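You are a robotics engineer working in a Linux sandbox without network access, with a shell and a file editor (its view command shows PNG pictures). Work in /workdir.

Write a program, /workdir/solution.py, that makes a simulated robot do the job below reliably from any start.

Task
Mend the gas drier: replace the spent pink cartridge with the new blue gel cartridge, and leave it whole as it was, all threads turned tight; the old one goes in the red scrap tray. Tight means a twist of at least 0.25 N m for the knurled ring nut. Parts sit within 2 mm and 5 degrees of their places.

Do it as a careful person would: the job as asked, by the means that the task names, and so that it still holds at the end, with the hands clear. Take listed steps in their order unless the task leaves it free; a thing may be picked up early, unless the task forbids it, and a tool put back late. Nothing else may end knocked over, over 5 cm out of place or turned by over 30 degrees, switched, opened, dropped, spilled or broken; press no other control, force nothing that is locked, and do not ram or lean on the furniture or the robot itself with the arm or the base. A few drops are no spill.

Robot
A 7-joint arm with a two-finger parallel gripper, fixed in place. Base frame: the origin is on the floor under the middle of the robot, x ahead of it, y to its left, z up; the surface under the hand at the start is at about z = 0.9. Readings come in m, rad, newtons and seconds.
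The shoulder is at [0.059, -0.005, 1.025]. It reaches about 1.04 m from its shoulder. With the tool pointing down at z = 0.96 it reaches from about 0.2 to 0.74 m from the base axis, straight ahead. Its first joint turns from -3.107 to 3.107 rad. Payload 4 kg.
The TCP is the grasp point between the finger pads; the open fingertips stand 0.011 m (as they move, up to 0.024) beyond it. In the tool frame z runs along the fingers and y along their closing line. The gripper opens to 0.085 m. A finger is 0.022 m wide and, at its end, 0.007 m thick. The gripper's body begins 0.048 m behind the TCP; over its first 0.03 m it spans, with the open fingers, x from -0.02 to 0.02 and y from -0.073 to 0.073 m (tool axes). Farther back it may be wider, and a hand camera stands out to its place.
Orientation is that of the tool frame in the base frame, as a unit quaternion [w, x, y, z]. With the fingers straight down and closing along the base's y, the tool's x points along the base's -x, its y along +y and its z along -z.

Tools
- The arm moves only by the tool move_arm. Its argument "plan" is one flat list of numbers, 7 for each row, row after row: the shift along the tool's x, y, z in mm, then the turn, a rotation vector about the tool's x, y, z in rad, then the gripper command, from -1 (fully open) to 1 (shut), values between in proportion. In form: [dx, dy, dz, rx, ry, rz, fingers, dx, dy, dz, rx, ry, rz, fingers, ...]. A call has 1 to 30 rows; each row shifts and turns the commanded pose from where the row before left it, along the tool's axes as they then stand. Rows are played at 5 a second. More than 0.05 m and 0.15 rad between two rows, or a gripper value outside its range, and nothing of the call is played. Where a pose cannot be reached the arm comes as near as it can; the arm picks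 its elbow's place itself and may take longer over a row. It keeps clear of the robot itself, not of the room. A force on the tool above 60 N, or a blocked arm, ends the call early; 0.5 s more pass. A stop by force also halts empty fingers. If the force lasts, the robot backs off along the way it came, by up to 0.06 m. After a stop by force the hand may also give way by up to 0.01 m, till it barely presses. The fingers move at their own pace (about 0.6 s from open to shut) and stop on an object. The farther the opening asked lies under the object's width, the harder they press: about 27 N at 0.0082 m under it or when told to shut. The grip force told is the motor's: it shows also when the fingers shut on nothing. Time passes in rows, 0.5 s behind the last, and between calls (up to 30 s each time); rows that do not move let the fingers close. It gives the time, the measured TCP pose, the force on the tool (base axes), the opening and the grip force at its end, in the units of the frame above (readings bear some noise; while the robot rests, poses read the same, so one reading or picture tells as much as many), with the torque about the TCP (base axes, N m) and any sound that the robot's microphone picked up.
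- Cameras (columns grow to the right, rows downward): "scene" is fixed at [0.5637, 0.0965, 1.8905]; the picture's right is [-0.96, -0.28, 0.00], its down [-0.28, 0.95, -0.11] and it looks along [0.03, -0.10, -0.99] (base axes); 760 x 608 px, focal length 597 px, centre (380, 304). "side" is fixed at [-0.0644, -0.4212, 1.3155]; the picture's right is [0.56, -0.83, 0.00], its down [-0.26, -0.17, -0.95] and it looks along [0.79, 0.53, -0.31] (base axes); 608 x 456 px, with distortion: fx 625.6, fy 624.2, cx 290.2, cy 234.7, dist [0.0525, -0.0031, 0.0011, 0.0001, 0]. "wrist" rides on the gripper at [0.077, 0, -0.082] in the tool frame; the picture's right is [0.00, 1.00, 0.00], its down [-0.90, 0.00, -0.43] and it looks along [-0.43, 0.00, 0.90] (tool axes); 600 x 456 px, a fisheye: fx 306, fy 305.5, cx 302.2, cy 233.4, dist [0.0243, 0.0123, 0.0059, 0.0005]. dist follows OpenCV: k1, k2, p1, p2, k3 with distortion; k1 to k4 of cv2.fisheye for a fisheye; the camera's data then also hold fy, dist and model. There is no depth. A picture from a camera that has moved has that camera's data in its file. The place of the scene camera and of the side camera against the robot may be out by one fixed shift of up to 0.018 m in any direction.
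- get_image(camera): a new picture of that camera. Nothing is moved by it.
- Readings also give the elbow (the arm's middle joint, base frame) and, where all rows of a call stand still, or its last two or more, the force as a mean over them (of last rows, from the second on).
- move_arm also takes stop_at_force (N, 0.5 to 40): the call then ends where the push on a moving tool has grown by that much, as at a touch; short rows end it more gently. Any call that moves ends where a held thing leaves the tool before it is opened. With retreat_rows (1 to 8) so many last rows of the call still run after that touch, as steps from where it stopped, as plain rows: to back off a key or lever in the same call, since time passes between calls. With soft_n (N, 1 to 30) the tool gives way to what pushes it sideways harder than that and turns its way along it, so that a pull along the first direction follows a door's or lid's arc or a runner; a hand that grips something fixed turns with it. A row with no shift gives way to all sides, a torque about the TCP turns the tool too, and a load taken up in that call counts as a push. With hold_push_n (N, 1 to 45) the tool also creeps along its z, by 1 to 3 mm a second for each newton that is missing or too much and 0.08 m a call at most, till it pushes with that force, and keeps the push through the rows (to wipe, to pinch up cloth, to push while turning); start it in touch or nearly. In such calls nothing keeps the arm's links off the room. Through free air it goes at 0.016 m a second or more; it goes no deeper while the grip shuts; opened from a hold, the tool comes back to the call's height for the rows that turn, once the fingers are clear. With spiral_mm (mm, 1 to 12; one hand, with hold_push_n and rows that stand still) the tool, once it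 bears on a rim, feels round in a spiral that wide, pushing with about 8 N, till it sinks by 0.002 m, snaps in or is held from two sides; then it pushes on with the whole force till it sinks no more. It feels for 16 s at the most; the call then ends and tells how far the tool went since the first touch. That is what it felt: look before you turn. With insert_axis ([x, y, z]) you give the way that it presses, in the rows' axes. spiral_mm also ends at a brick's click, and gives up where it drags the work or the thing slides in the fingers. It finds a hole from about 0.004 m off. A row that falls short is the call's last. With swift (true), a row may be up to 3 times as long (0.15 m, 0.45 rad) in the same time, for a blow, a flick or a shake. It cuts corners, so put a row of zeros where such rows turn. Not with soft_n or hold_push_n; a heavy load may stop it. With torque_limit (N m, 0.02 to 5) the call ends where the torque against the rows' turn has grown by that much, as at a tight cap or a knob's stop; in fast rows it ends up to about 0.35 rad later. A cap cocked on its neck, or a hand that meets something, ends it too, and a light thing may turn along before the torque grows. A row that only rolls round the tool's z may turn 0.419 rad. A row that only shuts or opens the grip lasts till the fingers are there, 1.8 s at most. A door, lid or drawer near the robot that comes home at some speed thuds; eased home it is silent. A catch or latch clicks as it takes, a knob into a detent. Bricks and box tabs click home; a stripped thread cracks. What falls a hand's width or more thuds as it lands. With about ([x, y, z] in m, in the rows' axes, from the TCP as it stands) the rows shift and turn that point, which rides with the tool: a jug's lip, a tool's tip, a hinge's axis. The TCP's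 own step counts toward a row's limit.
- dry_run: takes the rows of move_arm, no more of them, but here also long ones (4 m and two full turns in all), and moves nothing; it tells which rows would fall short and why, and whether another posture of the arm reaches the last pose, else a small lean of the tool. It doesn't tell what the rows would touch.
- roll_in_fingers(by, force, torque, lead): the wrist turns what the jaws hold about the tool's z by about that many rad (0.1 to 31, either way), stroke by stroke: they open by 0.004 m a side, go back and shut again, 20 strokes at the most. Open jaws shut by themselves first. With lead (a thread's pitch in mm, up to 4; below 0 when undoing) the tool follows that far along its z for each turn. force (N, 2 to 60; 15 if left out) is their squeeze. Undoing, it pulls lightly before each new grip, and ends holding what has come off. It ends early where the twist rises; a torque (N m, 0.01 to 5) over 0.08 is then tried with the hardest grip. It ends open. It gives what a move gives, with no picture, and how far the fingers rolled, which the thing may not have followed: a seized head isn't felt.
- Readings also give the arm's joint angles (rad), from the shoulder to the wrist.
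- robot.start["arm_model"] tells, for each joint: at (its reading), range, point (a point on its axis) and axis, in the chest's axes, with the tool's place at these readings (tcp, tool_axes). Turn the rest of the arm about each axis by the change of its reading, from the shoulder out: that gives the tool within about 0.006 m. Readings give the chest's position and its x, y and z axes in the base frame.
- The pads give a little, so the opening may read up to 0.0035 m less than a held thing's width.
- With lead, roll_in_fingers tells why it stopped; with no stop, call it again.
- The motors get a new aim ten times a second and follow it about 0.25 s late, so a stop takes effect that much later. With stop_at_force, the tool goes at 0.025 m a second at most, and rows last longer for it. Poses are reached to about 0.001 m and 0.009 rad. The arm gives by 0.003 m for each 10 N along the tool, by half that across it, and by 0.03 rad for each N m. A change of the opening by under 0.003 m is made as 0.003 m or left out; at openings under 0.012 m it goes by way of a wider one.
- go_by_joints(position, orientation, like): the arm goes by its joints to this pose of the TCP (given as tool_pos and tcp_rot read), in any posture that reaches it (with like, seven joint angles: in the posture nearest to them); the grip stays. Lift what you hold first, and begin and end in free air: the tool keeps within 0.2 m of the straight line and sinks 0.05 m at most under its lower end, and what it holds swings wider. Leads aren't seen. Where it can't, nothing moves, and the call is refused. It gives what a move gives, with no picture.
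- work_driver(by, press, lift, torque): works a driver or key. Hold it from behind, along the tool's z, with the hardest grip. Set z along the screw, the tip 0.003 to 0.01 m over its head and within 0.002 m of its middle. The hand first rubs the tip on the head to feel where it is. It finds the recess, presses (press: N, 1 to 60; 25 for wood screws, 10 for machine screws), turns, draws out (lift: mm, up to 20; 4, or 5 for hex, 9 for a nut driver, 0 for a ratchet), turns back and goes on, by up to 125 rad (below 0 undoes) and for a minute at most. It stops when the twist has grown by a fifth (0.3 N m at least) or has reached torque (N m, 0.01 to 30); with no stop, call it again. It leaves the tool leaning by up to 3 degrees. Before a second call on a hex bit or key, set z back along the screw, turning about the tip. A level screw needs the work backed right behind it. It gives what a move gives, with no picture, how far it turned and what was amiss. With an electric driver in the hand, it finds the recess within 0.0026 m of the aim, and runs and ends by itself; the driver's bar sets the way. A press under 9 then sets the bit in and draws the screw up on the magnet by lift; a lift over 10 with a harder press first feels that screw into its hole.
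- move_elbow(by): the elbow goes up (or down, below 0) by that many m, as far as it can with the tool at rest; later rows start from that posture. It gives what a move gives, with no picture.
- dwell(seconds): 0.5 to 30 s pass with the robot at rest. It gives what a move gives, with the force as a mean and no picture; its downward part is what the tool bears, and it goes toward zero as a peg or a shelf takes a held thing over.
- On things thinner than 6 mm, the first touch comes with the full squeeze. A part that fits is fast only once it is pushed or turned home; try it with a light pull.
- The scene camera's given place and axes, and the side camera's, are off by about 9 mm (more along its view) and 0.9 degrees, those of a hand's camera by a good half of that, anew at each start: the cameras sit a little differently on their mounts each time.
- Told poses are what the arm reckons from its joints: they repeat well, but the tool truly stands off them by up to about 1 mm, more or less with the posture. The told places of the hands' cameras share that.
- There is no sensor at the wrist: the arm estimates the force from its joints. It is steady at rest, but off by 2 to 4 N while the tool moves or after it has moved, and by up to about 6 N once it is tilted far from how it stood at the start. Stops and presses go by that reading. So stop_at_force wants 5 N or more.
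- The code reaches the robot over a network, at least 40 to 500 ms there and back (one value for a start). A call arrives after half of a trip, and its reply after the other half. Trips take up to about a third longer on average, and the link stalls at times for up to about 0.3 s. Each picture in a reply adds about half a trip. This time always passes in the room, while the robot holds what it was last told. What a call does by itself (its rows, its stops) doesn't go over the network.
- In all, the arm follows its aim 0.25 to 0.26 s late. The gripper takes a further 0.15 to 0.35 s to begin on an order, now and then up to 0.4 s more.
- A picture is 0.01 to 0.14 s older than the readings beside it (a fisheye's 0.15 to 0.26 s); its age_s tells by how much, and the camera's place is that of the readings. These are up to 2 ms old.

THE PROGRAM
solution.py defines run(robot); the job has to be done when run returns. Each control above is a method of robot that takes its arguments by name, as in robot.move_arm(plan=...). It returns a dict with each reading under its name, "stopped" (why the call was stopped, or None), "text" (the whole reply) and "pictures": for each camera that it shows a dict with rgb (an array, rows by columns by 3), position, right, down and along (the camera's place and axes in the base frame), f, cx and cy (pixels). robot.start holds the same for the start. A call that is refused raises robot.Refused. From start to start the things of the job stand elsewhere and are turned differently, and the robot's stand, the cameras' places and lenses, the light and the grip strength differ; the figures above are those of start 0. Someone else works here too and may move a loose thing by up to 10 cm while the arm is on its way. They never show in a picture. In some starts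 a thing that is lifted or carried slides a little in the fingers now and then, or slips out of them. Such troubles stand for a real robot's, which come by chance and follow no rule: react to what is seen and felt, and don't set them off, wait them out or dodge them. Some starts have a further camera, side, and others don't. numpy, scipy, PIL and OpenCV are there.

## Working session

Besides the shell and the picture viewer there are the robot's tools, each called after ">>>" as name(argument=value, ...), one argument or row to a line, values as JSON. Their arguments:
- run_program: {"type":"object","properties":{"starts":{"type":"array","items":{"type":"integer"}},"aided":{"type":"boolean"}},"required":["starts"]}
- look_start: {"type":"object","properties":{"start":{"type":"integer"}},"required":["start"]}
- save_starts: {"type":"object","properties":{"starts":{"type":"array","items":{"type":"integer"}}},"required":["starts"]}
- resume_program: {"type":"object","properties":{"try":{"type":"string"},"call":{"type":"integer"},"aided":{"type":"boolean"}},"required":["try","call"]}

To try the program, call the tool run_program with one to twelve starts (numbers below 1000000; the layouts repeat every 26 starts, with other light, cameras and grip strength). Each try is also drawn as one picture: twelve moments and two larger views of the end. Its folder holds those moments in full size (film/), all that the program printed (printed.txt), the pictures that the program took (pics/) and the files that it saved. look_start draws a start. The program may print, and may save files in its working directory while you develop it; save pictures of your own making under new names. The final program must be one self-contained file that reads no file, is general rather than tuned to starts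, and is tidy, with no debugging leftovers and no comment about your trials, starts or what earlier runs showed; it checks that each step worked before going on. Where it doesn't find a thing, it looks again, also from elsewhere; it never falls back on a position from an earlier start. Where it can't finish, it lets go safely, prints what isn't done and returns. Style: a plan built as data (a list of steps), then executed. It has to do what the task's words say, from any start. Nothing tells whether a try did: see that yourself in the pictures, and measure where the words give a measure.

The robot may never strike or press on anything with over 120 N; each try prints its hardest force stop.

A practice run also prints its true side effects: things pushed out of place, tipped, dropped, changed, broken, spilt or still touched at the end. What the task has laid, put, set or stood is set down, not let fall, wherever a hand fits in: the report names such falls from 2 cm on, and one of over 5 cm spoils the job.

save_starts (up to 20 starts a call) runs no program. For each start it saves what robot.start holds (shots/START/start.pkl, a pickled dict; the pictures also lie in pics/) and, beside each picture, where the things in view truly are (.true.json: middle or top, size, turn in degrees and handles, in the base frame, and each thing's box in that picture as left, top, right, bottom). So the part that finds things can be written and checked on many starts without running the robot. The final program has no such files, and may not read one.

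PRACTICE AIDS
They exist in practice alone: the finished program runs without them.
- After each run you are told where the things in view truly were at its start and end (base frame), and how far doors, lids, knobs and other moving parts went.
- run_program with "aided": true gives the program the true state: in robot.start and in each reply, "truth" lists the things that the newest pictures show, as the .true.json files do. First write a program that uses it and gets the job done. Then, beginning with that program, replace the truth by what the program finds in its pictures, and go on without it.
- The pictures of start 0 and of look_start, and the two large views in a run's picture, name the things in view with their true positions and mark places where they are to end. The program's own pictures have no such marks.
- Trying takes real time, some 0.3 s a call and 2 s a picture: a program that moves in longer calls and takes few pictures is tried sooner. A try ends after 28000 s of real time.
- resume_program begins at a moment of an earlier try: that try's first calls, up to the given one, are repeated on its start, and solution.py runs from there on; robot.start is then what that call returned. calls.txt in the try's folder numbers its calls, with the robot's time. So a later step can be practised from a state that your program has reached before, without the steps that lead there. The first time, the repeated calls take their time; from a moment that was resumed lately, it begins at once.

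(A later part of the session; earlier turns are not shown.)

```bash
cd /workdir && wc -l job.py && sed -n 1,420p job.py
```

```text
1185 job.py
"""Mend the gas drier: swap its spent cartridge for the new one and close it tight again.

Everything is measured with the wrist camera, which is first calibrated on the drier. The ring nut
is turned from the side in short strokes, and it comes off and goes on together with the guard bell.
A part that has been moved is looked for, and one that has fallen over is stood up again.
Lengths are in metres, angles in radians; heights of things are counted from the table.
"""
from collections import namedtuple
from dataclasses import dataclass
from itertools import product

import cv2
import numpy as np
from scipy.optimize import least_squares
from scipy.spatial.transform import Rotation
from scipy.special import expit

rad = np.radians
UP = np.array([0.0, 0.0, 1.0])
QUARTER = np.pi / 2
TABLE = 0.9
TRAVEL = TABLE + 0.175      # the empty hand clears the drier with its pads at this height
LOOKOUT = TABLE + 0.35      # and from here the camera overlooks the table
LEAN = rad(25)              # the wrist camera looks straight down at this lean of the tool
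TOUCH = 6.0                 # force that counts as a touch
TRIES = 7

# Tints, as weights of red, green and blue.
LIGHT, DARK = (0.4, 0.4, 0.2), (-0.4, -0.4, -0.2)
YELLOW, RED = (0.5, 0.5, -1), (1, -0.5, -0.5)


@dataclass(frozen=True)
class Mark:
    """A level circle on a thing, seen as an edge at which a tint rises outward."""
    tint: tuple
    radius: float
    contrast: float
    rough: float = 0.0005       # how far its edge may stray from a circle
    spread: float = 0.08        # by what share its radius may seem off
    arc: float = np.pi          # it shows this far to either side of the point nearest the camera
    thickness: float = 0.0      # set where the edge is the outline of a cylinder


DISC = Mark(YELLOW, 0.012, 0.15)                                # grey middle of the dust cap
DOT = Mark(LIGHT, 0.006, 0.15)                                  # port on either end of a cartridge
DIAL = Mark(DARK, 0.016, 0.8)                                   # face of the gauge
SEAL = Mark(LIGHT, 0.018, 0.5)                                  # O-ring of the empty socket
KNURL = Mark(LIGHT, 0.0293, 0.5, 0.001, 0.01, rad(56), 0.024)   # outline of the ring nut


@dataclass(frozen=True)
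class Part:
    """A round part. Its heights are counted from its foot."""
    name: str
    hue: tuple                  # its colour against the table's: log of red to green and of green to blue
    width: float
    height: float
    band: float                 # length of its coloured middle
    grip: float                 # where the middle of the pads takes it
    mark: Mark
    mark_height: float
    seat: float                 # height of its foot in the drier
    leeway: float               # how well the height of its foot is known in the hand
    slide: float                # how far it may slide in the fingers and still go in straight
    sag: float = 0.0            # how far its loose nut drops when it is lifted

    @property
    def reversible(self):
        return self.mark is DOT


CARTRIDGE = dict(width=0.030, height=0.085, band=0.061, grip=0.059, mark=DOT, mark_height=0.085,
                 seat=0.036, leeway=0.005, slide=0.012)
OLD = Part("spent cartridge", hue=(0.38, -0.14), **CARTRIDGE)
NEW = Part("new cartridge", hue=(-0.3, -0.62), **CARTRIDGE)
CAP = Part("dust cap", hue=(0.2, 1.15), width=0.035, height=0.018, band=0.018, grip=0.025, mark=DISC,
           mark_height=0.018, seat=0.111, leeway=0.004, slide=0.003)
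BELL = Part("bell with nut", hue=None, width=0.042, height=0.090, band=0.0, grip=0.064, mark=KNURL,
            mark_height=0.024, seat=0.048, leeway=0.018, slide=0.018, sag=0.012)

# The drier, in its own axes: the origin is on the cartridge's axis, and x runs along its plate.
PLATE_HEIGHT, SOCKET_HEIGHT, DIAL_HEIGHT = 0.030, 0.050, 0.046
GAUGE = np.array([-0.080, 0.022])
TRAY_SIZE, TRAY_FLOOR, TRAY_RIM = (0.16, 0.12), 0.004, 0.034
NUT_WIDTH, NUT_GRIP, NUT_LEAN = 0.058, 0.054, rad(52)
NUT_SEAT = 0.042            # height of the nut that rests loose on its thread
PITCH, THREAD_TURNS, STROKE = 0.002, 3.0, rad(48)
TIGHT = 0.5                 # twist to be reached: twice what is asked, as the reading is coarse

# What the hand has to keep clear of, as upright posts: x, y, radius and height.
DRIER_POSTS = np.array(
    [(x, y, 0.006, PLATE_HEIGHT) for x in np.linspace(-0.105, 0.065, 18) for y in np.linspace(-0.055, 0.055, 12)]
    + [(x, 0, 0.008, 0.025) for x in (-0.125, -0.115, 0.075, 0.085)]
    + [(*GAUGE, 0.019, DIAL_HEIGHT), (0, 0, 0.024, SOCKET_HEIGHT)])
TRAY_POSTS = np.array([(0.078 * x, 0.058 * y, 0.003, TRAY_RIM) for along in np.linspace(-1, 1, 25)
                       for x, y in [(along, -1), (along, 1), (-1, along), (1, along)]])

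Circle = namedtuple("Circle", "centre radius")
Layout = namedtuple("Layout", "middle turn")        # of a thing that lies flat
Lie = namedtuple("Lie", "centre axis")              # of a part in any position; the axis points to its top
Grip = namedtuple("Grip", "pos heading lean final_lean final_tilt")


class Setback(Exception):
    """An attempt went wrong and may be repeated."""


class Stuck(Setback):
    """A part resists being lifted."""


class Unfinished(Exception):
    """A step cannot be done."""


def at(xy, z):
    return np.array([xy[0], xy[1], z], float)


def apart(a, b):
    """Distance between places, seen from above."""
    return np.linalg.norm(np.asarray(a)[..., :2] - np.asarray(b)[..., :2], axis=-1)


def unit(vectors):
    return vectors / np.linalg.norm(vectors, axis=-1, keepdims=True)


def way(angle):
    return np.array([np.cos(angle), np.sin(angle), 0.0])


def direction(vector):
    return np.arctan2(vector[1], vector[0])


def wrap(angle):
    return (angle + np.pi) % (2 * np.pi) - np.pi


def attitude(heading, lean):
    """Tool axes with the camera towards heading and the fingers leaning that way from straight down."""
    return Rotation.from_euler("ZYX", [heading, -lean, np.pi]).as_matrix()


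# ---------------------------------------------------------------------------------------- seeing

def tint(rgb, weights):
    return (np.log(rgb + 6) @ weights).astype(np.float32)


def hue(rgb):
    return -np.diff(np.log(rgb + 6), axis=-1)


def blur(image, cells):
    return cv2.GaussianBlur(image, (0, 0), cells)


def clearance(mask, cell):
    """Distance from each cell to the nearest one outside the mask."""
    return cv2.distanceTransform(np.pad(mask, 1).astype(np.uint8), cv2.DIST_L2, 5)[1:-1, 1:-1] * cell


def grid(middle, half, cell):
    """Points of a level square."""
    n = round(half / cell)
    x, y = np.mgrid[-n:n + 1, -n:n + 1] * cell
    return middle + np.dstack([x, y, np.zeros_like(x)])


def ring(radius, width, cell):
    """A kernel that averages over a ring, and the outward direction at each of its cells."""
    offsets = grid(np.zeros(3), radius + 3 * width, cell)[..., :2]
    distance = np.linalg.norm(offsets, axis=-1)
    weight = np.exp(-0.5 * ((distance - radius) / width) ** 2)
    return weight / weight.sum(), offsets / (distance[..., None] + 1e-9)


def peaks(score, points, least, count=4):
    """The best few places of a score map, 4 cm or more apart."""
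    for _ in range(count):
        best = np.unravel_index(score.argmax(), score.shape)
        if score[best] < least:
            return
        yield points[best]
        score = np.where(apart(points, points[best]) < 0.04, -np.inf, score)


def camera_pose(picture, mount):
    """The told pose of the camera, corrected by a shift and a turn in its own axes."""
    axes = np.array([picture["right"], picture["down"], picture["along"]], float).T
    return picture["position"] + axes @ mount[:3], axes @ Rotation.from_rotvec(mount[3:]).as_matrix()


class View:
    """A wrist picture, read on level planes."""
    CELL = 0.002

    def __init__(self, picture, mount):
        self.picture, self.rgb = picture, np.asarray(picture["rgb"], np.float32)
        self.eye, self.axes = camera_pose(picture, mount)

    def colours(self, points):
        """The colour seen at each point; black outside the picture."""
        lens = self.picture
        x, y, z = np.moveaxis((points - self.eye) @ self.axes, -1, 0)
        off_axis = np.hypot(x, y) + 1e-12
        angle = np.arctan2(off_axis, z)
        scale = angle * np.polyval([*lens["dist"][3::-1], 1], angle ** 2) / off_axis
        column, row = lens["f"] * scale * x + lens["cx"], lens["fy"] * scale * y + lens["cy"]
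        return cv2.remap(self.rgb, column.astype(np.float32), row.astype(np.float32), cv2.INTER_LINEAR)

    def likeness(self, part, points):
        """How much the colour at each point is the part's, from 0 to 1; the bell shows by its dark nut."""
        rgb, table = self.colours(points), np.median(self.rgb[::4, ::4], axis=(0, 1))
        if part.hue is None:
            past_fingers = (points - self.eye) @ self.axes @ [0, -1, 0.19] > 0
            return np.clip(tint(rgb, DARK) - tint(table, DARK) - 0.3, 0, 1) * (past_fingers & (rgb.max(axis=-1) > 0))
        off = np.linalg.norm(hue(rgb) - hue(table) - part.hue, axis=-1) / np.linalg.norm(part.hue)
        return np.clip(1.4 - 1.6 * off, 0, 1).astype(np.float32)

    def roundness(self, mark, points, cell, radii):
        """For each radius and point, how well a circle round that point follows the mark's edge."""
        shade = blur(tint(self.colours(points), mark.tint), max(1.6 * mark.rough / cell, 0.8))
        slope = np.stack(np.gradient(shade)) * 0.002 / cell
        slope /= np.linalg.norm(slope, axis=0) + mark.contrast / 2
        rings = [ring(radius, max(mark.rough, 0.7 * cell), cell) for radius in radii]
        return np.array([sum(cv2.filter2D(slope[i], -1, weight * outward[..., i]) for i in (0, 1))
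                         for weight, outward in rings])

    def circle(self, mark, guess, search, scales=None):
        """The mark as seen on the level of guess and within search of it, or None."""
        least, most = mark.radius * np.array(scales or (1 - mark.spread, 1 + mark.spread))
        cell = 0.8 * mark.rough if search < 0.05 else 0.001
        radii = np.arange(least, most + mark.rough / 2, mark.rough)
        points = grid(guess, search + most + 0.003, cell)
        score = np.where(apart(points, guess) <= search, self.roundness(mark, points, cell, radii), -1)
        for centre in peaks(score.max(axis=0), points, 0.1, count=2):
            radius = radii[score[:, apart(points, centre) < cell / 2].argmax()]
            if found := self.trace(mark, centre, radius, least, most):
                return found
        return None

    def trace(self, mark, centre, radius, least, most):
        """Fit a circle to the mark's edge, found along spokes near the given circle."""
        facing = direction(self.eye - centre)
        spokes = np.array([way(facing + a) for a in np.linspace(-mark.arc, mark.arc, 90, endpoint=False)])
        steps, each = np.arange(-25, 26) * mark.rough / 5, np.arange(len(spokes))
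        enough = len(spokes) * (0.6 if mark.arc == np.pi else 0.8)
        for _ in range(3):
            drop = mark.thickness * (spokes @ (self.eye - centre) > radius)
            points = centre + spokes[:, None] * (radius + steps)[:, None] - drop[:, None, None] * UP
            rgb = cv2.GaussianBlur(self.colours(points), (0, 0), sigmaX=4, sigmaY=0.7)
            inner, outer = rgb[:, 5:-15], rgb[:, 15:-5]
            k = ((outer - inner) @ mark.tint).argmax(axis=1)
            rise = (tint(outer, mark.tint) - tint(inner, mark.tint))[each, k]
            edge = points[each, k + 10][(rise > mark.contrast / 3) & (k > 0) & (k < inner.shape[1] - 1)]
            if len(edge) < enough:
                return None
            fit = least_squares(lambda q: apart(edge, q) - np.clip(q[2], least, most), at(centre, radius),
                                loss="cauchy", f_scale=mark.rough / 2, x_scale=0.001)
            centre, radius = at(fit.x, centre[2]), np.clip(fit.x[2], least + 1e-6, most - 1e-6)
        return Circle(centre, radius) if (abs(fit.fun) < mark.rough).sum() >= enough else None

    def bare(self, points):
        """Which points of a grid on the table lie in the widest stretch without any edge."""
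        rgb = self.colours(points)
        smooth = np.hypot(*np.gradient(blur(tint(rgb, LIGHT), 1.2))) < 0.02
        inside = clearance(smooth & (rgb.max(axis=-1) > 8), self.CELL) > 0.008
        _, labels = cv2.connectedComponents(inside.astype(np.uint8), connectivity=4)
        near = apart(points, points[len(points) // 2, len(points) // 2]) < 0.22
        return inside & (labels == np.bincount(labels[inside & near], minlength=1).argmax())

    def find_drier(self, mark, height):
        """How the drier stands: the mark that crowns its axis, with the gauge beside it."""
        points = grid(at(self.eye, TABLE + DIAL_HEIGHT), 0.4, 0.001)
        for dial in peaks(self.roundness(DIAL, points, 0.001, [DIAL.radius])[0], points, 0.25):
            around = grid(at(dial, TABLE + height), 0.12, 0.001)
            score = self.roundness(mark, around, 0.001, [mark.radius])[0]
            beside = abs(apart(around, dial) - np.linalg.norm(GAUGE)) < 0.01
            for guess in peaks(np.where(beside, score, -1), around, 0.3, 2):
                if found := self.circle(mark, guess, 0.004):
                    return Layout(found.centre, direction(dial - found.centre) - direction(GAUGE))
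        return None

    def find_tray(self):
        """How the tray stands: an oblong of its size that is red from the table up to its rim."""
        points = grid(at(self.eye, TABLE), 0.45, self.CELL)
        redness = np.minimum(*(blur(tint(self.colours(points + z * UP), RED), 1) for z in (0, TRAY_RIM)))
        red = redness > np.median(tint(self.rgb[::4, ::4], RED)) + 0.6
        depth = clearance(red, self.CELL)
        if depth.max() < 0.02:
            return None
        _, labels = cv2.connectedComponents((depth > 0.005).astype(np.uint8))
        middle, size, turn = cv2.minAreaRect(points[labels == labels.flat[depth.argmax()], :2].astype(np.float32))
        if np.abs(np.sort(size)[::-1] + 0.011 - TRAY_SIZE).max() > 0.02:
            return None
        return Layout(at(middle, TABLE + TRAY_FLOOR), rad(turn) + QUARTER * (size[0] < size[1]))

    def find_standing(self, part):
        """The foot of the part if it stands on the table: its colour on an upright line, its mark on top."""
        points = grid(at(self.eye, TABLE), 0.45, self.CELL)
        levels = np.linspace(0.2, 0.7, 4) * part.mark_height
        colour = np.mean([self.likeness(part, points + z * UP) for z in levels], axis=0)
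        around = cv2.filter2D(self.bare(points).astype(np.float32), -1,
                              ring(0.035 + part.width / 2, 0.006, self.CELL)[0])
        for guess in peaks(blur(colour, part.width / 5 / self.CELL) * (around > 0.3), points, 0.12, 8):
            if found := self.circle(part.mark, guess + part.mark_height * UP, 0.03):
                return at(found.centre, TABLE)
        return None

    def find_patches(self, part, near):
        """Patches of the part's colour; the clearest and the nearest to a place come first."""
        points = grid(at(self.eye, TABLE + 0.02), 0.45, self.CELL)
        colour = blur(self.likeness(part, points), 0.008 / self.CELL)
        return peaks(np.where(colour > 0.18, colour - 3 * apart(points, near), -9), points, -2, 6)


def fit_standing(part, views, guess):
    """The foot of a part that stands near guess, on the level where several views agree on its mark; or None."""
    best, foot = 0.003, None
    for level in TABLE + np.array([0, TRAY_FLOOR, PLATE_HEIGHT, NUT_SEAT if part is BELL else part.seat]):
        circles = [view.circle(part.mark, at(guess, level + part.mark_height), 0.04) for view in views]
        centres = [circle.centre for circle in circles if circle]
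        if len(centres) > 1 and (spread := np.ptp(centres, axis=0).max()) < best:
            best, foot = spread, at(np.mean(centres, axis=0), level)
    return foot


def coloured(part, lie, eyes, rays):
    """How much of the part's colour each ray meets, from 0 to 1, with soft edges."""
    radius, half, offset = part.width / 2, part.band / 2, eyes - lie.centre
    cos = rays @ lie.axis
    sin = np.sqrt(np.maximum(1 - cos ** 2, 1e-6))
    beside = np.sum(np.cross(rays, lie.axis) * offset, axis=-1) / sin
    along = (offset @ lie.axis - cos * np.sum(offset * rays, axis=-1)) / sin
    chord = cos * np.sqrt(np.maximum(radius ** 2 - beside ** 2, 0))
    if part.band < part.height:     # pale ends: only the side is coloured
        margins = [radius - abs(beside), half * sin - abs(along - chord)]
    else:                           # coloured all over, but for the mark on its top
        top = offset - half * lie.axis
        top -= rays * (top @ lie.axis / np.minimum(cos, -1e-3))[:, None]
        margins = [radius - abs(beside), half * sin + abs(chord) - abs(along),
                   np.linalg.norm(top, axis=-1) - part.mark.radius]
    return expit(np.array(margins) / 0.001).prod(axis=0)


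def fit_lie(part, views, guess):
    """How the part lies near guess, by its coloured outline in several views; None if it is not there."""
    cell = 0.002
    points = np.array([grid(at(guess, TABLE + z), 0.04, cell) for z in (0.012, 0.025, 0.04, 0.055)])
    colour = np.array([blur(np.mean([view.likeness(part, level) for view in views], axis=0), 0.01 / cell)
                       for level in points])
    start = points[np.unravel_index(colour.argmax(), colour.shape)]
    points = grid(start, part.band / 2 + 0.03, cell)
    seen = np.concatenate([view.likeness(part, points).ravel() for view in views])
    eyes = np.repeat([view.eye for view in views], len(seen) // len(views), axis=0)
    rays = unit(np.tile(points.reshape(-1, 3), (len(views), 1)) - eyes)

    def misfit(q):
        return np.append(coloured(part, Lie(q[:3], unit(q[3:])), eyes, rays) - seen, np.linalg.norm(q[3:]) - 1)

    axes = [unit(UP + 0.05)] + [way(turn) for turn in np.arange(4) * np.pi / 4]
    bounds = [*(start - 0.035), -2, -2, -2], [*(start + 0.035), 2, 2, 2]
    fits = [least_squares(misfit, [*start, *(sense * axis)], bounds=bounds, x_scale=[0.002] * 3 + [0.1] * 3,
                          ftol=1e-3, max_nfev=25) for axis in axes for sense in ([1] if part.reversible else [1, -1])]
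    best = min(fits, key=lambda fit: fit.cost).x
    lie = Lie(best[:3], unit(best[3:]))
    model = coloured(part, lie, eyes, rays)
    return lie if model @ seen > 0.6 * (model @ model) > 10 else None


def calibrate(sightings):
    """The correction of the camera's mount that makes all sightings of each mark agree, and the misfit."""
    marks = list(dict.fromkeys(mark for _, mark, _ in sightings))

    def misfit(q):
        errors = [q[:3] / 0.008, q[3:6] / 0.01]
        for view, mark, seen in sightings:
            eye, axes = camera_pose(view.picture, q[:6])
            ray = axes @ view.axes.T @ (seen.centre - view.eye)
            scale = (seen.centre[2] - eye[2]) / ray[2]
            place = q[6:].reshape(-1, 2)[marks.index(mark)]
            errors += [((eye + scale * ray)[:2] - place) / 0.0004, [(scale * seen.radius - mark.radius) / 0.00015]]
        return np.concatenate(errors)

    places = [next(seen.centre[:2] for _, m, seen in sightings if m == mark) for mark in marks]
    fit = least_squares(misfit, np.concatenate([np.zeros(6), *places]), x_scale=0.001)
    return fit.x[:6], np.sqrt(np.mean(fit.fun[6:] ** 2))


# ---------------------------------------------------------------------------------------- moving

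class Arm:
    """Moves the middle of the finger pads; the tool's attitude is a heading and a lean."""
    SHOULDER = np.array([0.06, 0.0, 1.025])
    UPPER, FORE, HAND = 0.421, 0.314, 0.315     # shoulder to elbow to wrist to the pads
    PADS = 0.005                                # the middle of the pads lies this far beyond the TCP
    TIP, HALF_FINGER = 0.019, 0.011             # and the fingers reach this far beyond it and beside it
    OPEN = 0.085

    def __init__(self, robot):
        self.robot, self.reply, self.fingers = robot, robot.start, -1.0
        self.heading = self.bearing(self.reply["tool_pos"]) + self.reply["joint angles"][6]
        self.adopt()

    def bearing(self, place):
        return direction(place[:2] - self.SHOULDER[:2])

    def outward(self, place, reach):
        """The point at a reach from the shoulder, on the bearing of a place."""
        return self.SHOULDER + reach * way(self.bearing(place))

    def measured(self):
        axes = Rotation.from_quat(np.roll(self.reply["tcp_rot"], -1)).as_matrix()
        return self.reply["tool_pos"] + self.PADS * axes[:, 2], axes

    def adopt(self, share=1.0):
```

```bash
cd /workdir && sed -n 420,800p job.py
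```

```text
    def adopt(self, share=1.0):
        """Rows are relative, so draw the reckoned pose towards the measured one."""
        pos, axes = self.measured()
        if share < 1:
            pos = self.pos + share * (pos - self.pos)
            turn = Rotation.from_matrix(axes @ self.axes.T).as_rotvec()
            axes = Rotation.from_rotvec(share * turn).as_matrix() @ self.axes
        else:
            self.heading += wrap(np.arctan2(axes[0, 1], -axes[1, 1]) - self.heading)
            self.lean = np.arctan2(axes[2, 0], -axes[2, 2])
        self.pos, self.axes = pos, axes

    def miss(self):
        """How far the pads, or a point 5 cm from them, are from where they were sent."""
        pos, axes = self.measured()
        return max(np.linalg.norm(pos - self.pos), 0.05 * Rotation.from_matrix(axes @ self.axes.T).magnitude())

    def ease(self, pos, heading, lean):
        """How far the joints stay from their limits at a pose; below zero it is out of reach."""
        axes, a, b = attitude(heading, lean), self.UPPER, self.FORE
        wrist = pos - self.HAND * axes[:, 2] - self.SHOULDER
        span = np.linalg.norm(wrist)
        if not a - b < span < a + b:
            return -1 - abs(span - a)
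        elbow = np.arccos((span ** 2 - a * a - b * b) / (2 * a * b))
        rise = np.arcsin(wrist[2] / span) - np.arccos((span ** 2 + b * b - a * a) / (2 * span * b))
        forearm = np.cos(rise) * way(direction(wrist)) + np.sin(rise) * UP
        forward = (wrist - b * forearm) @ way(self.bearing(pos)) / a
        bend, hinge = np.arccos(forearm @ axes[:, 2]), np.cross(forearm, axes[:, 2])
        roll = np.arctan2(hinge @ axes[:, 0], -hinge @ axes[:, 1])
        return min(forward + 0.45, 2.53 - elbow, elbow - 0.3, 2.04 - bend, bend - 0.25, 3.05 - abs(roll))

    @staticmethod
    def room(pos, heading, lean, opening, posts):
        """The gap between the hand, taken as a bunch of balls, and the nearest of the posts."""
        finger = [(x, 0.004, z, 0.0045) for x in (-0.007, 0, 0.007) for z in (0.015, 0.003, -0.009)]
        finger += [(0, 0.008, -0.025, 0.013), (0, 0.014, -0.045, 0.016)]
        balls = [(x, side * (opening / 2 + y), z, radius) for x, y, z, radius in finger for side in (-1, 1)]
        balls += [(0, side * 0.048, -0.07, 0.022) for side in (-1, 1)] + [(0.083, 0, -0.1, 0.028)]
        balls = np.array(balls + [(0, 0, -z, 0.044) for z in np.arange(0.1, 0.32, 0.035)])
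        centres = (pos + balls[:, :3] @ attitude(heading, lean).T)[:, None]
        gaps = np.maximum(apart(centres, posts) - posts[:, 2], centres[..., 2] - TABLE - posts[:, 3])
        return (gaps - balls[:, 3:]).min()

    def play(self, pos, heading, lean, step, **limits):
        """Go straight to a pose, starting and ending gently. Returns why it stopped short, or None."""
        swing = np.array([heading - self.heading, lean - self.lean])
        skew = Rotation.from_matrix(attitude(self.heading, self.lean).T @ self.axes)
        turn = np.linalg.norm(swing) + skew.magnitude()
        count = int(np.ceil(max(np.linalg.norm(pos - self.pos) / step, turn / 0.13, 0.5)))
        shares = np.cumsum([0.5, *[1] * (count - 1), 0.4, 0.1, 0]) / count
        tcp, axes, rows = self.pos - self.PADS * self.axes[:, 2], self.axes, []
        for share in shares:
            next_axes = (attitude(*([self.heading, self.lean] + share * swing))
                         @ Rotation.from_rotvec((1 - share) * skew.as_rotvec()).as_matrix())
            next_tcp = self.pos + share * (pos - self.pos) - self.PADS * next_axes[:, 2]
            rows.append([*(1000 * (next_tcp - tcp) @ axes),
                         *Rotation.from_matrix(axes.T @ next_axes).as_rotvec(), self.fingers])
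            tcp, axes = next_tcp, next_axes
        self.pos, self.axes, self.heading, self.lean = pos, axes, heading, lean
        for first in range(0, len(rows), 30):
            self.reply = self.robot.move_arm(plan=np.ravel(rows[first:first + 30]).tolist(), **limits)
            if self.reply["stopped"]:
                self.adopt()
                return self.reply["stopped"]
        return None

    def go(self, pos, heading=None, lean=None, step=0.035, within=0.005):
        """Move through free air."""
        heading, lean = self.heading if heading is None else heading, self.lean if lean is None else lean
        for _ in range(2):
            if stopped := self.play(pos, heading, lean, step):
                raise Setback(f"the arm was stopped ({stopped})")
            if (miss := self.miss()) < 0.002:
                return self.adopt(0.5)
            self.adopt()
        if miss > within:
            raise Setback("the arm fell short of its aim")

    def travel(self, pos, heading, lean, within=0.005):
        """Move above the things, by way of an easy radius where the straight way would leave the arm's reach."""
        start, end = np.array([*self.pos, self.heading, self.lean]), np.array([*pos, heading, lean])
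        routes = [[end]] + [[np.append(at(self.outward(pose, reach), pose[2]), pose[3:]) for pose in (start, end)]
                            + [end] for reach in (0.5, 0.42)]
        for pose in max(routes, key=lambda route: min(0.05, *(
                self.ease(p[:3], *p[3:]) for leg in zip([start, *route], route) for p in np.linspace(*leg, 9)[1:-1]))):
            self.go(pose[:3], *pose[3:], within=within if pose is end else 0.03)

    def swing(self, pos, heading, lean):
        """Go by the joints to a pose high above everything, into the posture with the elbow upright."""
        axes, bearing = attitude(heading, lean), self.bearing(pos)
        try:
            self.reply = self.robot.go_by_joints(
                position=(pos - self.PADS * axes[:, 2]).tolist(),
                orientation=np.roll(Rotation.from_matrix(axes).as_quat(), 1).tolist(),
                like=[bearing, 0.1, 0.0, 1.3, 0.0, 1.4, heading - bearing])
        except self.robot.Refused as reason:
            raise Setback(f"the arm cannot get there ({reason})")
        self.heading = heading
        self.adopt()
        if self.reply["stopped"]:
            raise Setback(f"the arm was stopped ({self.reply['stopped']})")

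    def raise_elbow(self):
        """Undo the elbow's sideways drift, which would bring the wrist into line with the forearm."""
        self.reply = self.robot.move_elbow(by=0.15)

    def feel(self, pos, step, force=TOUCH):
        """Go to a place or until something is touched, and tell whether it was."""
        return bool(self.play(pos, self.heading, self.lean, step, stop_at_force=force))

    def lower(self, z, step=0.005):
        return self.feel(at(self.pos, z), step)

    def rise(self, z):
        if self.pos[2] < z - 0.003:
            self.go(at(self.pos, z), step=0.025, within=0.06)

    def jaws(self, width):
        self.fingers = 1 - 2 * min(width, self.OPEN) / self.OPEN
        self.reply = self.robot.move_arm(plan=[0.0] * 6 + [self.fingers])

    def holds(self, width):
        return self.fingers > 0.9 and abs(self.reply["opening"] - width) < 0.004


# --------------------------------------------------------------------------------------- the job

class Job:
    def __init__(self, robot):
        self.robot, self.arm = robot, Arm(robot)
        self.mount = np.zeros(6)            # correction of the wrist camera's told pose
        self.drier = self.drier_turn = None # its axis and its turn, as seen last
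        self.tray = None                    # its layout, as seen last
        self.stack = [OLD, CAP, BELL]       # what is in the drier, from below
        self.places = {}                    # the feet of the other parts
        self.cells = self.free = None       # map of bare table round the drier
        self.held = self.hold = None        # the part in the hand, and its foot in the tool's axes
        self.held_radius = None             # true radius of its mark, as this camera sees it
        self.shunned = []                   # headings at which the hand has met something
        self.undone = 0.0                   # how far the nut has been turned back

    # What is where

    def foot(self, part):
        return at(self.drier, TABLE + part.seat) if part in self.stack else self.places[part]

    def site(self, part):
        if part in self.stack:
            return "drier"
        if apart(self.places[part], self.tray.middle) < 0.035:
            return "tray"
        return "table" if self.places[part][2] < TABLE + 0.002 else None

    def crown(self):
        """The mark that shows the drier's axis from above, and its height."""
        shown = [part for part in self.stack if part is not BELL]
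        return (shown[-1].mark, shown[-1].seat + shown[-1].mark_height) if shown else (SEAL, SOCKET_HEIGHT)

    def posts(self, but):
        """Everything on the table but one part, as upright posts."""
        posts = [[(*self.foot(part)[:2], max(part.width / 2, part.mark.radius), self.foot(part)[2] - TABLE + part.height)]
                 for part in [*self.stack, *self.places] if part is not but]
        for (middle, turn), own in [(Layout(self.drier, self.drier_turn), DRIER_POSTS), (self.tray, TRAY_POSTS)]:
            places = middle + own[:, :2] @ [way(turn), way(turn + QUARTER)]
            posts.append(np.hstack([places[:, :2], own[:, 2:]]))
        return np.vstack(posts)

    def carry_height(self, part):
        """Height of the pads at which the part clears everything, however far it slides."""
        return max(TRAVEL, TABLE + self.posts(part)[:, 3].max() + part.height + part.sag + 0.025)

    def merit(self, part, pos, heading, lean, posts, opening, short=0.0):
        """How good a pose is for taking or leaving a part, up to 1; below zero it will not do."""
        high = at(pos, max(TRAVEL, TABLE + posts[:, 3].max() + part.height + part.sag + 0.025))
        ease = min(self.arm.ease(place, heading, lean) for place in (pos, high, high - short * way(heading)))
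        shares = min(ease / 0.35, 1), min(self.arm.room(pos, heading, lean, opening, posts) / 0.012, 1)
        return min(shares) + 0.01 * sum(shares) - any(abs(wrap(heading - other)) < 0.4 for other in self.shunned)

    def stance(self, part, foot, lean, short=0.0):
        """The best heading for taking or leaving a part that stands on foot, and its merit."""
        posts, pos = self.posts(part), foot + part.grip * UP
        headings = self.arm.bearing(foot) + rad([*range(0, -110, -5), *range(5, 110, 5)])
        merits = [self.merit(part, pos, heading, lean, posts, part.width + 0.024, short) for heading in headings]
        return headings[np.argmax(merits)], max(merits)

    def parking_spot(self):
        """A place on bare table, near the drier, with room for the hand between the tall things."""
        room = clearance(self.free, View.CELL)
        reach, drier_reach = apart(self.cells, Arm.SHOULDER), apart(self.drier, Arm.SHOULDER)
        gap = np.min([apart(self.cells, place) for place in [self.drier, *self.places.values()]], axis=0)
        cost = (apart(self.cells, self.drier) + np.maximum(reach - drier_reach, 0) + 2 * np.maximum(0.42 - reach, 0)
                - 3 * np.minimum(room, 0.06) - 2 * np.minimum(gap, 0.15))
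        usable = (room > 0.04) & (gap > 0.125) & (reach > 0.36) & (reach < min(drier_reach + 0.12, 0.68))
        if not usable.any():
            raise Unfinished("there is no room on the table")
        return self.cells[usable][cost[usable].argmin()]

    # Looking

    def look(self):
        return View(self.robot.get_image(camera="wrist")["pictures"]["wrist"], self.mount)

    def overlook(self, bearing, reach=0.45):
        arm = self.arm
        arm.rise(TRAVEL)
        arm.go(at(arm.outward(arm.pos, min(apart(arm.pos, arm.SHOULDER), 0.45)), LOOKOUT), within=0.15)
        bearing = np.clip(bearing, -2.4, 2.4)
        arm.swing(at(arm.SHOULDER + reach * way(bearing), LOOKOUT), bearing, LEAN)

    def scan(self, name, near):
        """Views from high up, from one place after another, for as long as more are asked for."""
        bearing = self.arm.bearing(near)
        for aside, reach in [(0, 0.45), (-25, 0.5), (25, 0.5), (0, 0.37), (0, 0.58), (-50, 0.45), (50, 0.45),
                             (-80, 0.45), (80, 0.45)]:
            try:
                self.overlook(bearing + rad(aside), reach)
            except Setback as reason:
                print(f"looking for the {name}: {reason}")
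            yield self.look()
        raise Unfinished(f"the {name} was not found")

    def note_tray(self, view):
        found = view.find_tray()
        self.tray = found or self.tray
        return bool(found)

    def note_drier(self, view):
        """Look for the drier all over a view."""
        if found := view.find_drier(*self.crown()):
            self.drier, self.drier_turn = found
        return bool(found)

    def see_drier(self, view, search=0.03):
        """Measure the drier's axis near where it was."""
        mark, height = self.crown()
        if found := view.circle(mark, at(self.drier, TABLE + height), search):
            self.drier = found.centre
        return bool(found)

    def seek_drier(self):
        any(map(self.note_drier, self.scan("drier", self.arm.pos if self.drier is None else self.drier)))

    def see(self, part, search):
        """Measure a standing part from above, and tell whether it was seen."""
        view = self.look()
        self.note_tray(view)
        if part in self.stack:
            return self.see_drier(view, search) and (part is not BELL or self.nut_on_drier(view))
        foot = self.places[part]
        if found := view.circle(part.mark, foot + part.mark_height * UP, search):
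            self.places[part] = at(found.centre, foot[2])
        return bool(found)

    def nut_on_drier(self, view):
        return bool(view.circle(KNURL, at(self.drier, TABLE + NUT_SEAT + BELL.mark_height), 0.012, (0.94, 1.06)))

    def look_round(self, place, z):
        """Three views from round a place, with the pads at z."""
        arm, views = self.arm, []
        heading = arm.bearing(place)
        middle = at(arm.outward(place, np.clip(apart(place, arm.SHOULDER) - 0.045, 0.35, 0.58)), z)
        arm.rise(TRAVEL)
        for ahead, aside in [(0, 0.075), (-0.06, 0), (0, -0.075)]:
            arm.travel(middle + ahead * way(heading) + aside * way(heading + QUARTER), heading, LEAN, within=0.1)
            views.append(self.look())
            self.note_tray(views[-1])
        return views

    def seek(self, part):
        """Find a part that is not where it was thought to be, and get it to stand."""
        near, examined = self.foot(part), []
        for view in self.scan(part.name, near):
            if self.note_drier(view) and (self.nut_on_drier(view) if part is BELL else part in self.stack):
                return self.record(part, self.drier)
            for guess in [view.find_standing(part), *view.find_patches(part, near)]:
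                if (guess is not None and 0.2 < apart(guess, Arm.SHOULDER) < 0.76
                        and all(apart(guess, other) > 0.03 for other in examined)):
                    examined.append(guess)
                    views = self.look_round(guess, LOOKOUT)
                    if (foot := fit_standing(part, views, guess)) is not None:
                        return self.record(part, foot)
                    if part.hue and (lie := fit_lie(part, views, guess)):
                        return self.stand_up(part, lie.centre)

    def record(self, part, foot):
        """Note that a part stands on foot, which may be in the drier."""
        self.forget(part)
        if foot[2] > TABLE + PLATE_HEIGHT / 2 and apart(foot, self.drier) < 0.012:
            self.stack.append(part)
        else:
            self.places[part] = foot

    def forget(self, part):
        self.stack = [other for other in self.stack if other is not part]
        self.places.pop(part, None)

    def survey(self):
        """Find the drier, calibrate the camera on its cap and gauge, and map the table round it."""
        arm = self.arm
        arm.jaws(arm.OPEN)
        for attempt in range(3):
            self.seek_drier()
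            views, sightings = [], []
            for aside, lean, height in [(60, 25, 0.2), (0, 25, 0.25), (-70, 25, 0.18), (-50, 52, 0.18)]:
                arm.go(at(self.drier, TABLE + height + 0.01 * attempt), arm.bearing(self.drier) + rad(aside), rad(lean))
                views.append(self.look())
                if disc := views[-1].circle(DISC, self.drier, 0.035, (0.85, 1.18)):
                    sightings.append((views[-1], DISC, disc))
                    dial = views[-1].circle(DIAL, at(disc.centre, TABLE + DIAL_HEIGHT), 0.11, (0.9, 1.12))
                    if dial and abs(apart(dial.centre, disc.centre) - np.linalg.norm(GAUGE)) < 0.015:
                        sightings.append((views[-1], DIAL, dial))
            if sum(mark is DISC for _, mark, _ in sightings) == len(views):
                mount, misfit = calibrate(sightings)
                if misfit < 2:
                    self.mount = mount
                    return self.map_table([View(view.picture, mount) for view in views])
        raise Unfinished("the camera could not be calibrated")

    def map_table(self, views):
        """Find the new cartridge and the tray, and note where the table is bare."""
        for view in self.scan("new cartridge or the scrap tray", self.drier):
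            views.append(view)
            self.note_drier(view)
            self.note_tray(view)
            if NEW not in self.places and (foot := view.find_standing(NEW)) is not None:
                self.places[NEW] = foot
            if NEW in self.places and self.tray:
                break
        self.cells = grid(at(self.drier, TABLE), 0.35, View.CELL)
        self.free = np.any([view.bare(self.cells) for view in views], axis=0)

    # Taking and leaving

    def find(self, part, lean):
        """Bring the hand over a part and measure it, wherever it has got to."""
        for attempt in range(TRIES):
            foot = self.foot(part)
            heading = self.stance(part, foot, lean)[0] - 0.15 * attempt
            self.arm.travel(at(foot, TRAVEL), heading, lean)
            if self.see(part, 0.035):
                return
            self.seek(part)
        raise Unfinished(f"the {part.name} was not seen from close by")

    def descend(self, z):
        """Take the open fingers down round a part."""
        arm = self.arm
        if arm.lower(z):
            if arm.pos[2] > z + 0.004:
                self.shunned.append(arm.heading)
                raise Setback("the hand met something on the way down")
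            arm.go(arm.pos + 0.0015 * UP)

    def take(self, part, foot):
        arm = self.arm
        arm.jaws(0)
        if not arm.holds(part.width):
            raise Setback("the fingers missed it")
        self.held_radius = part.mark.radius
        if part is not BELL and (seen := self.look().circle(part.mark, foot + part.mark_height * UP, 0.006)):
            foot, self.held_radius = at(seen.centre, foot[2]), seen.radius
        pos, axes = arm.measured()
        self.held, self.hold = part, (foot - pos) @ axes

    def pick(self, part, wary):
        """Take a part that has been found. If wary, it has to be seen once more on the way down."""
        arm, foot = self.arm, self.foot(part)
        arm.travel(at(foot, TRAVEL), self.stance(part, foot, arm.lean)[0], arm.lean)
        arm.jaws(part.width + 0.024)
        self.descend(foot[2] + part.height + 0.035)
        if not self.see(part, 0.008) and wary:
            raise Setback("it is no longer there")
        foot = self.foot(part)
        arm.feel(at(foot, arm.pos[2]), 0.004)
        self.descend(foot[2] + part.grip)
        self.take(part, foot)
        self.lift()

    def lift(self):
        """Lift the held part, at first gently and without forcing it."""
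```

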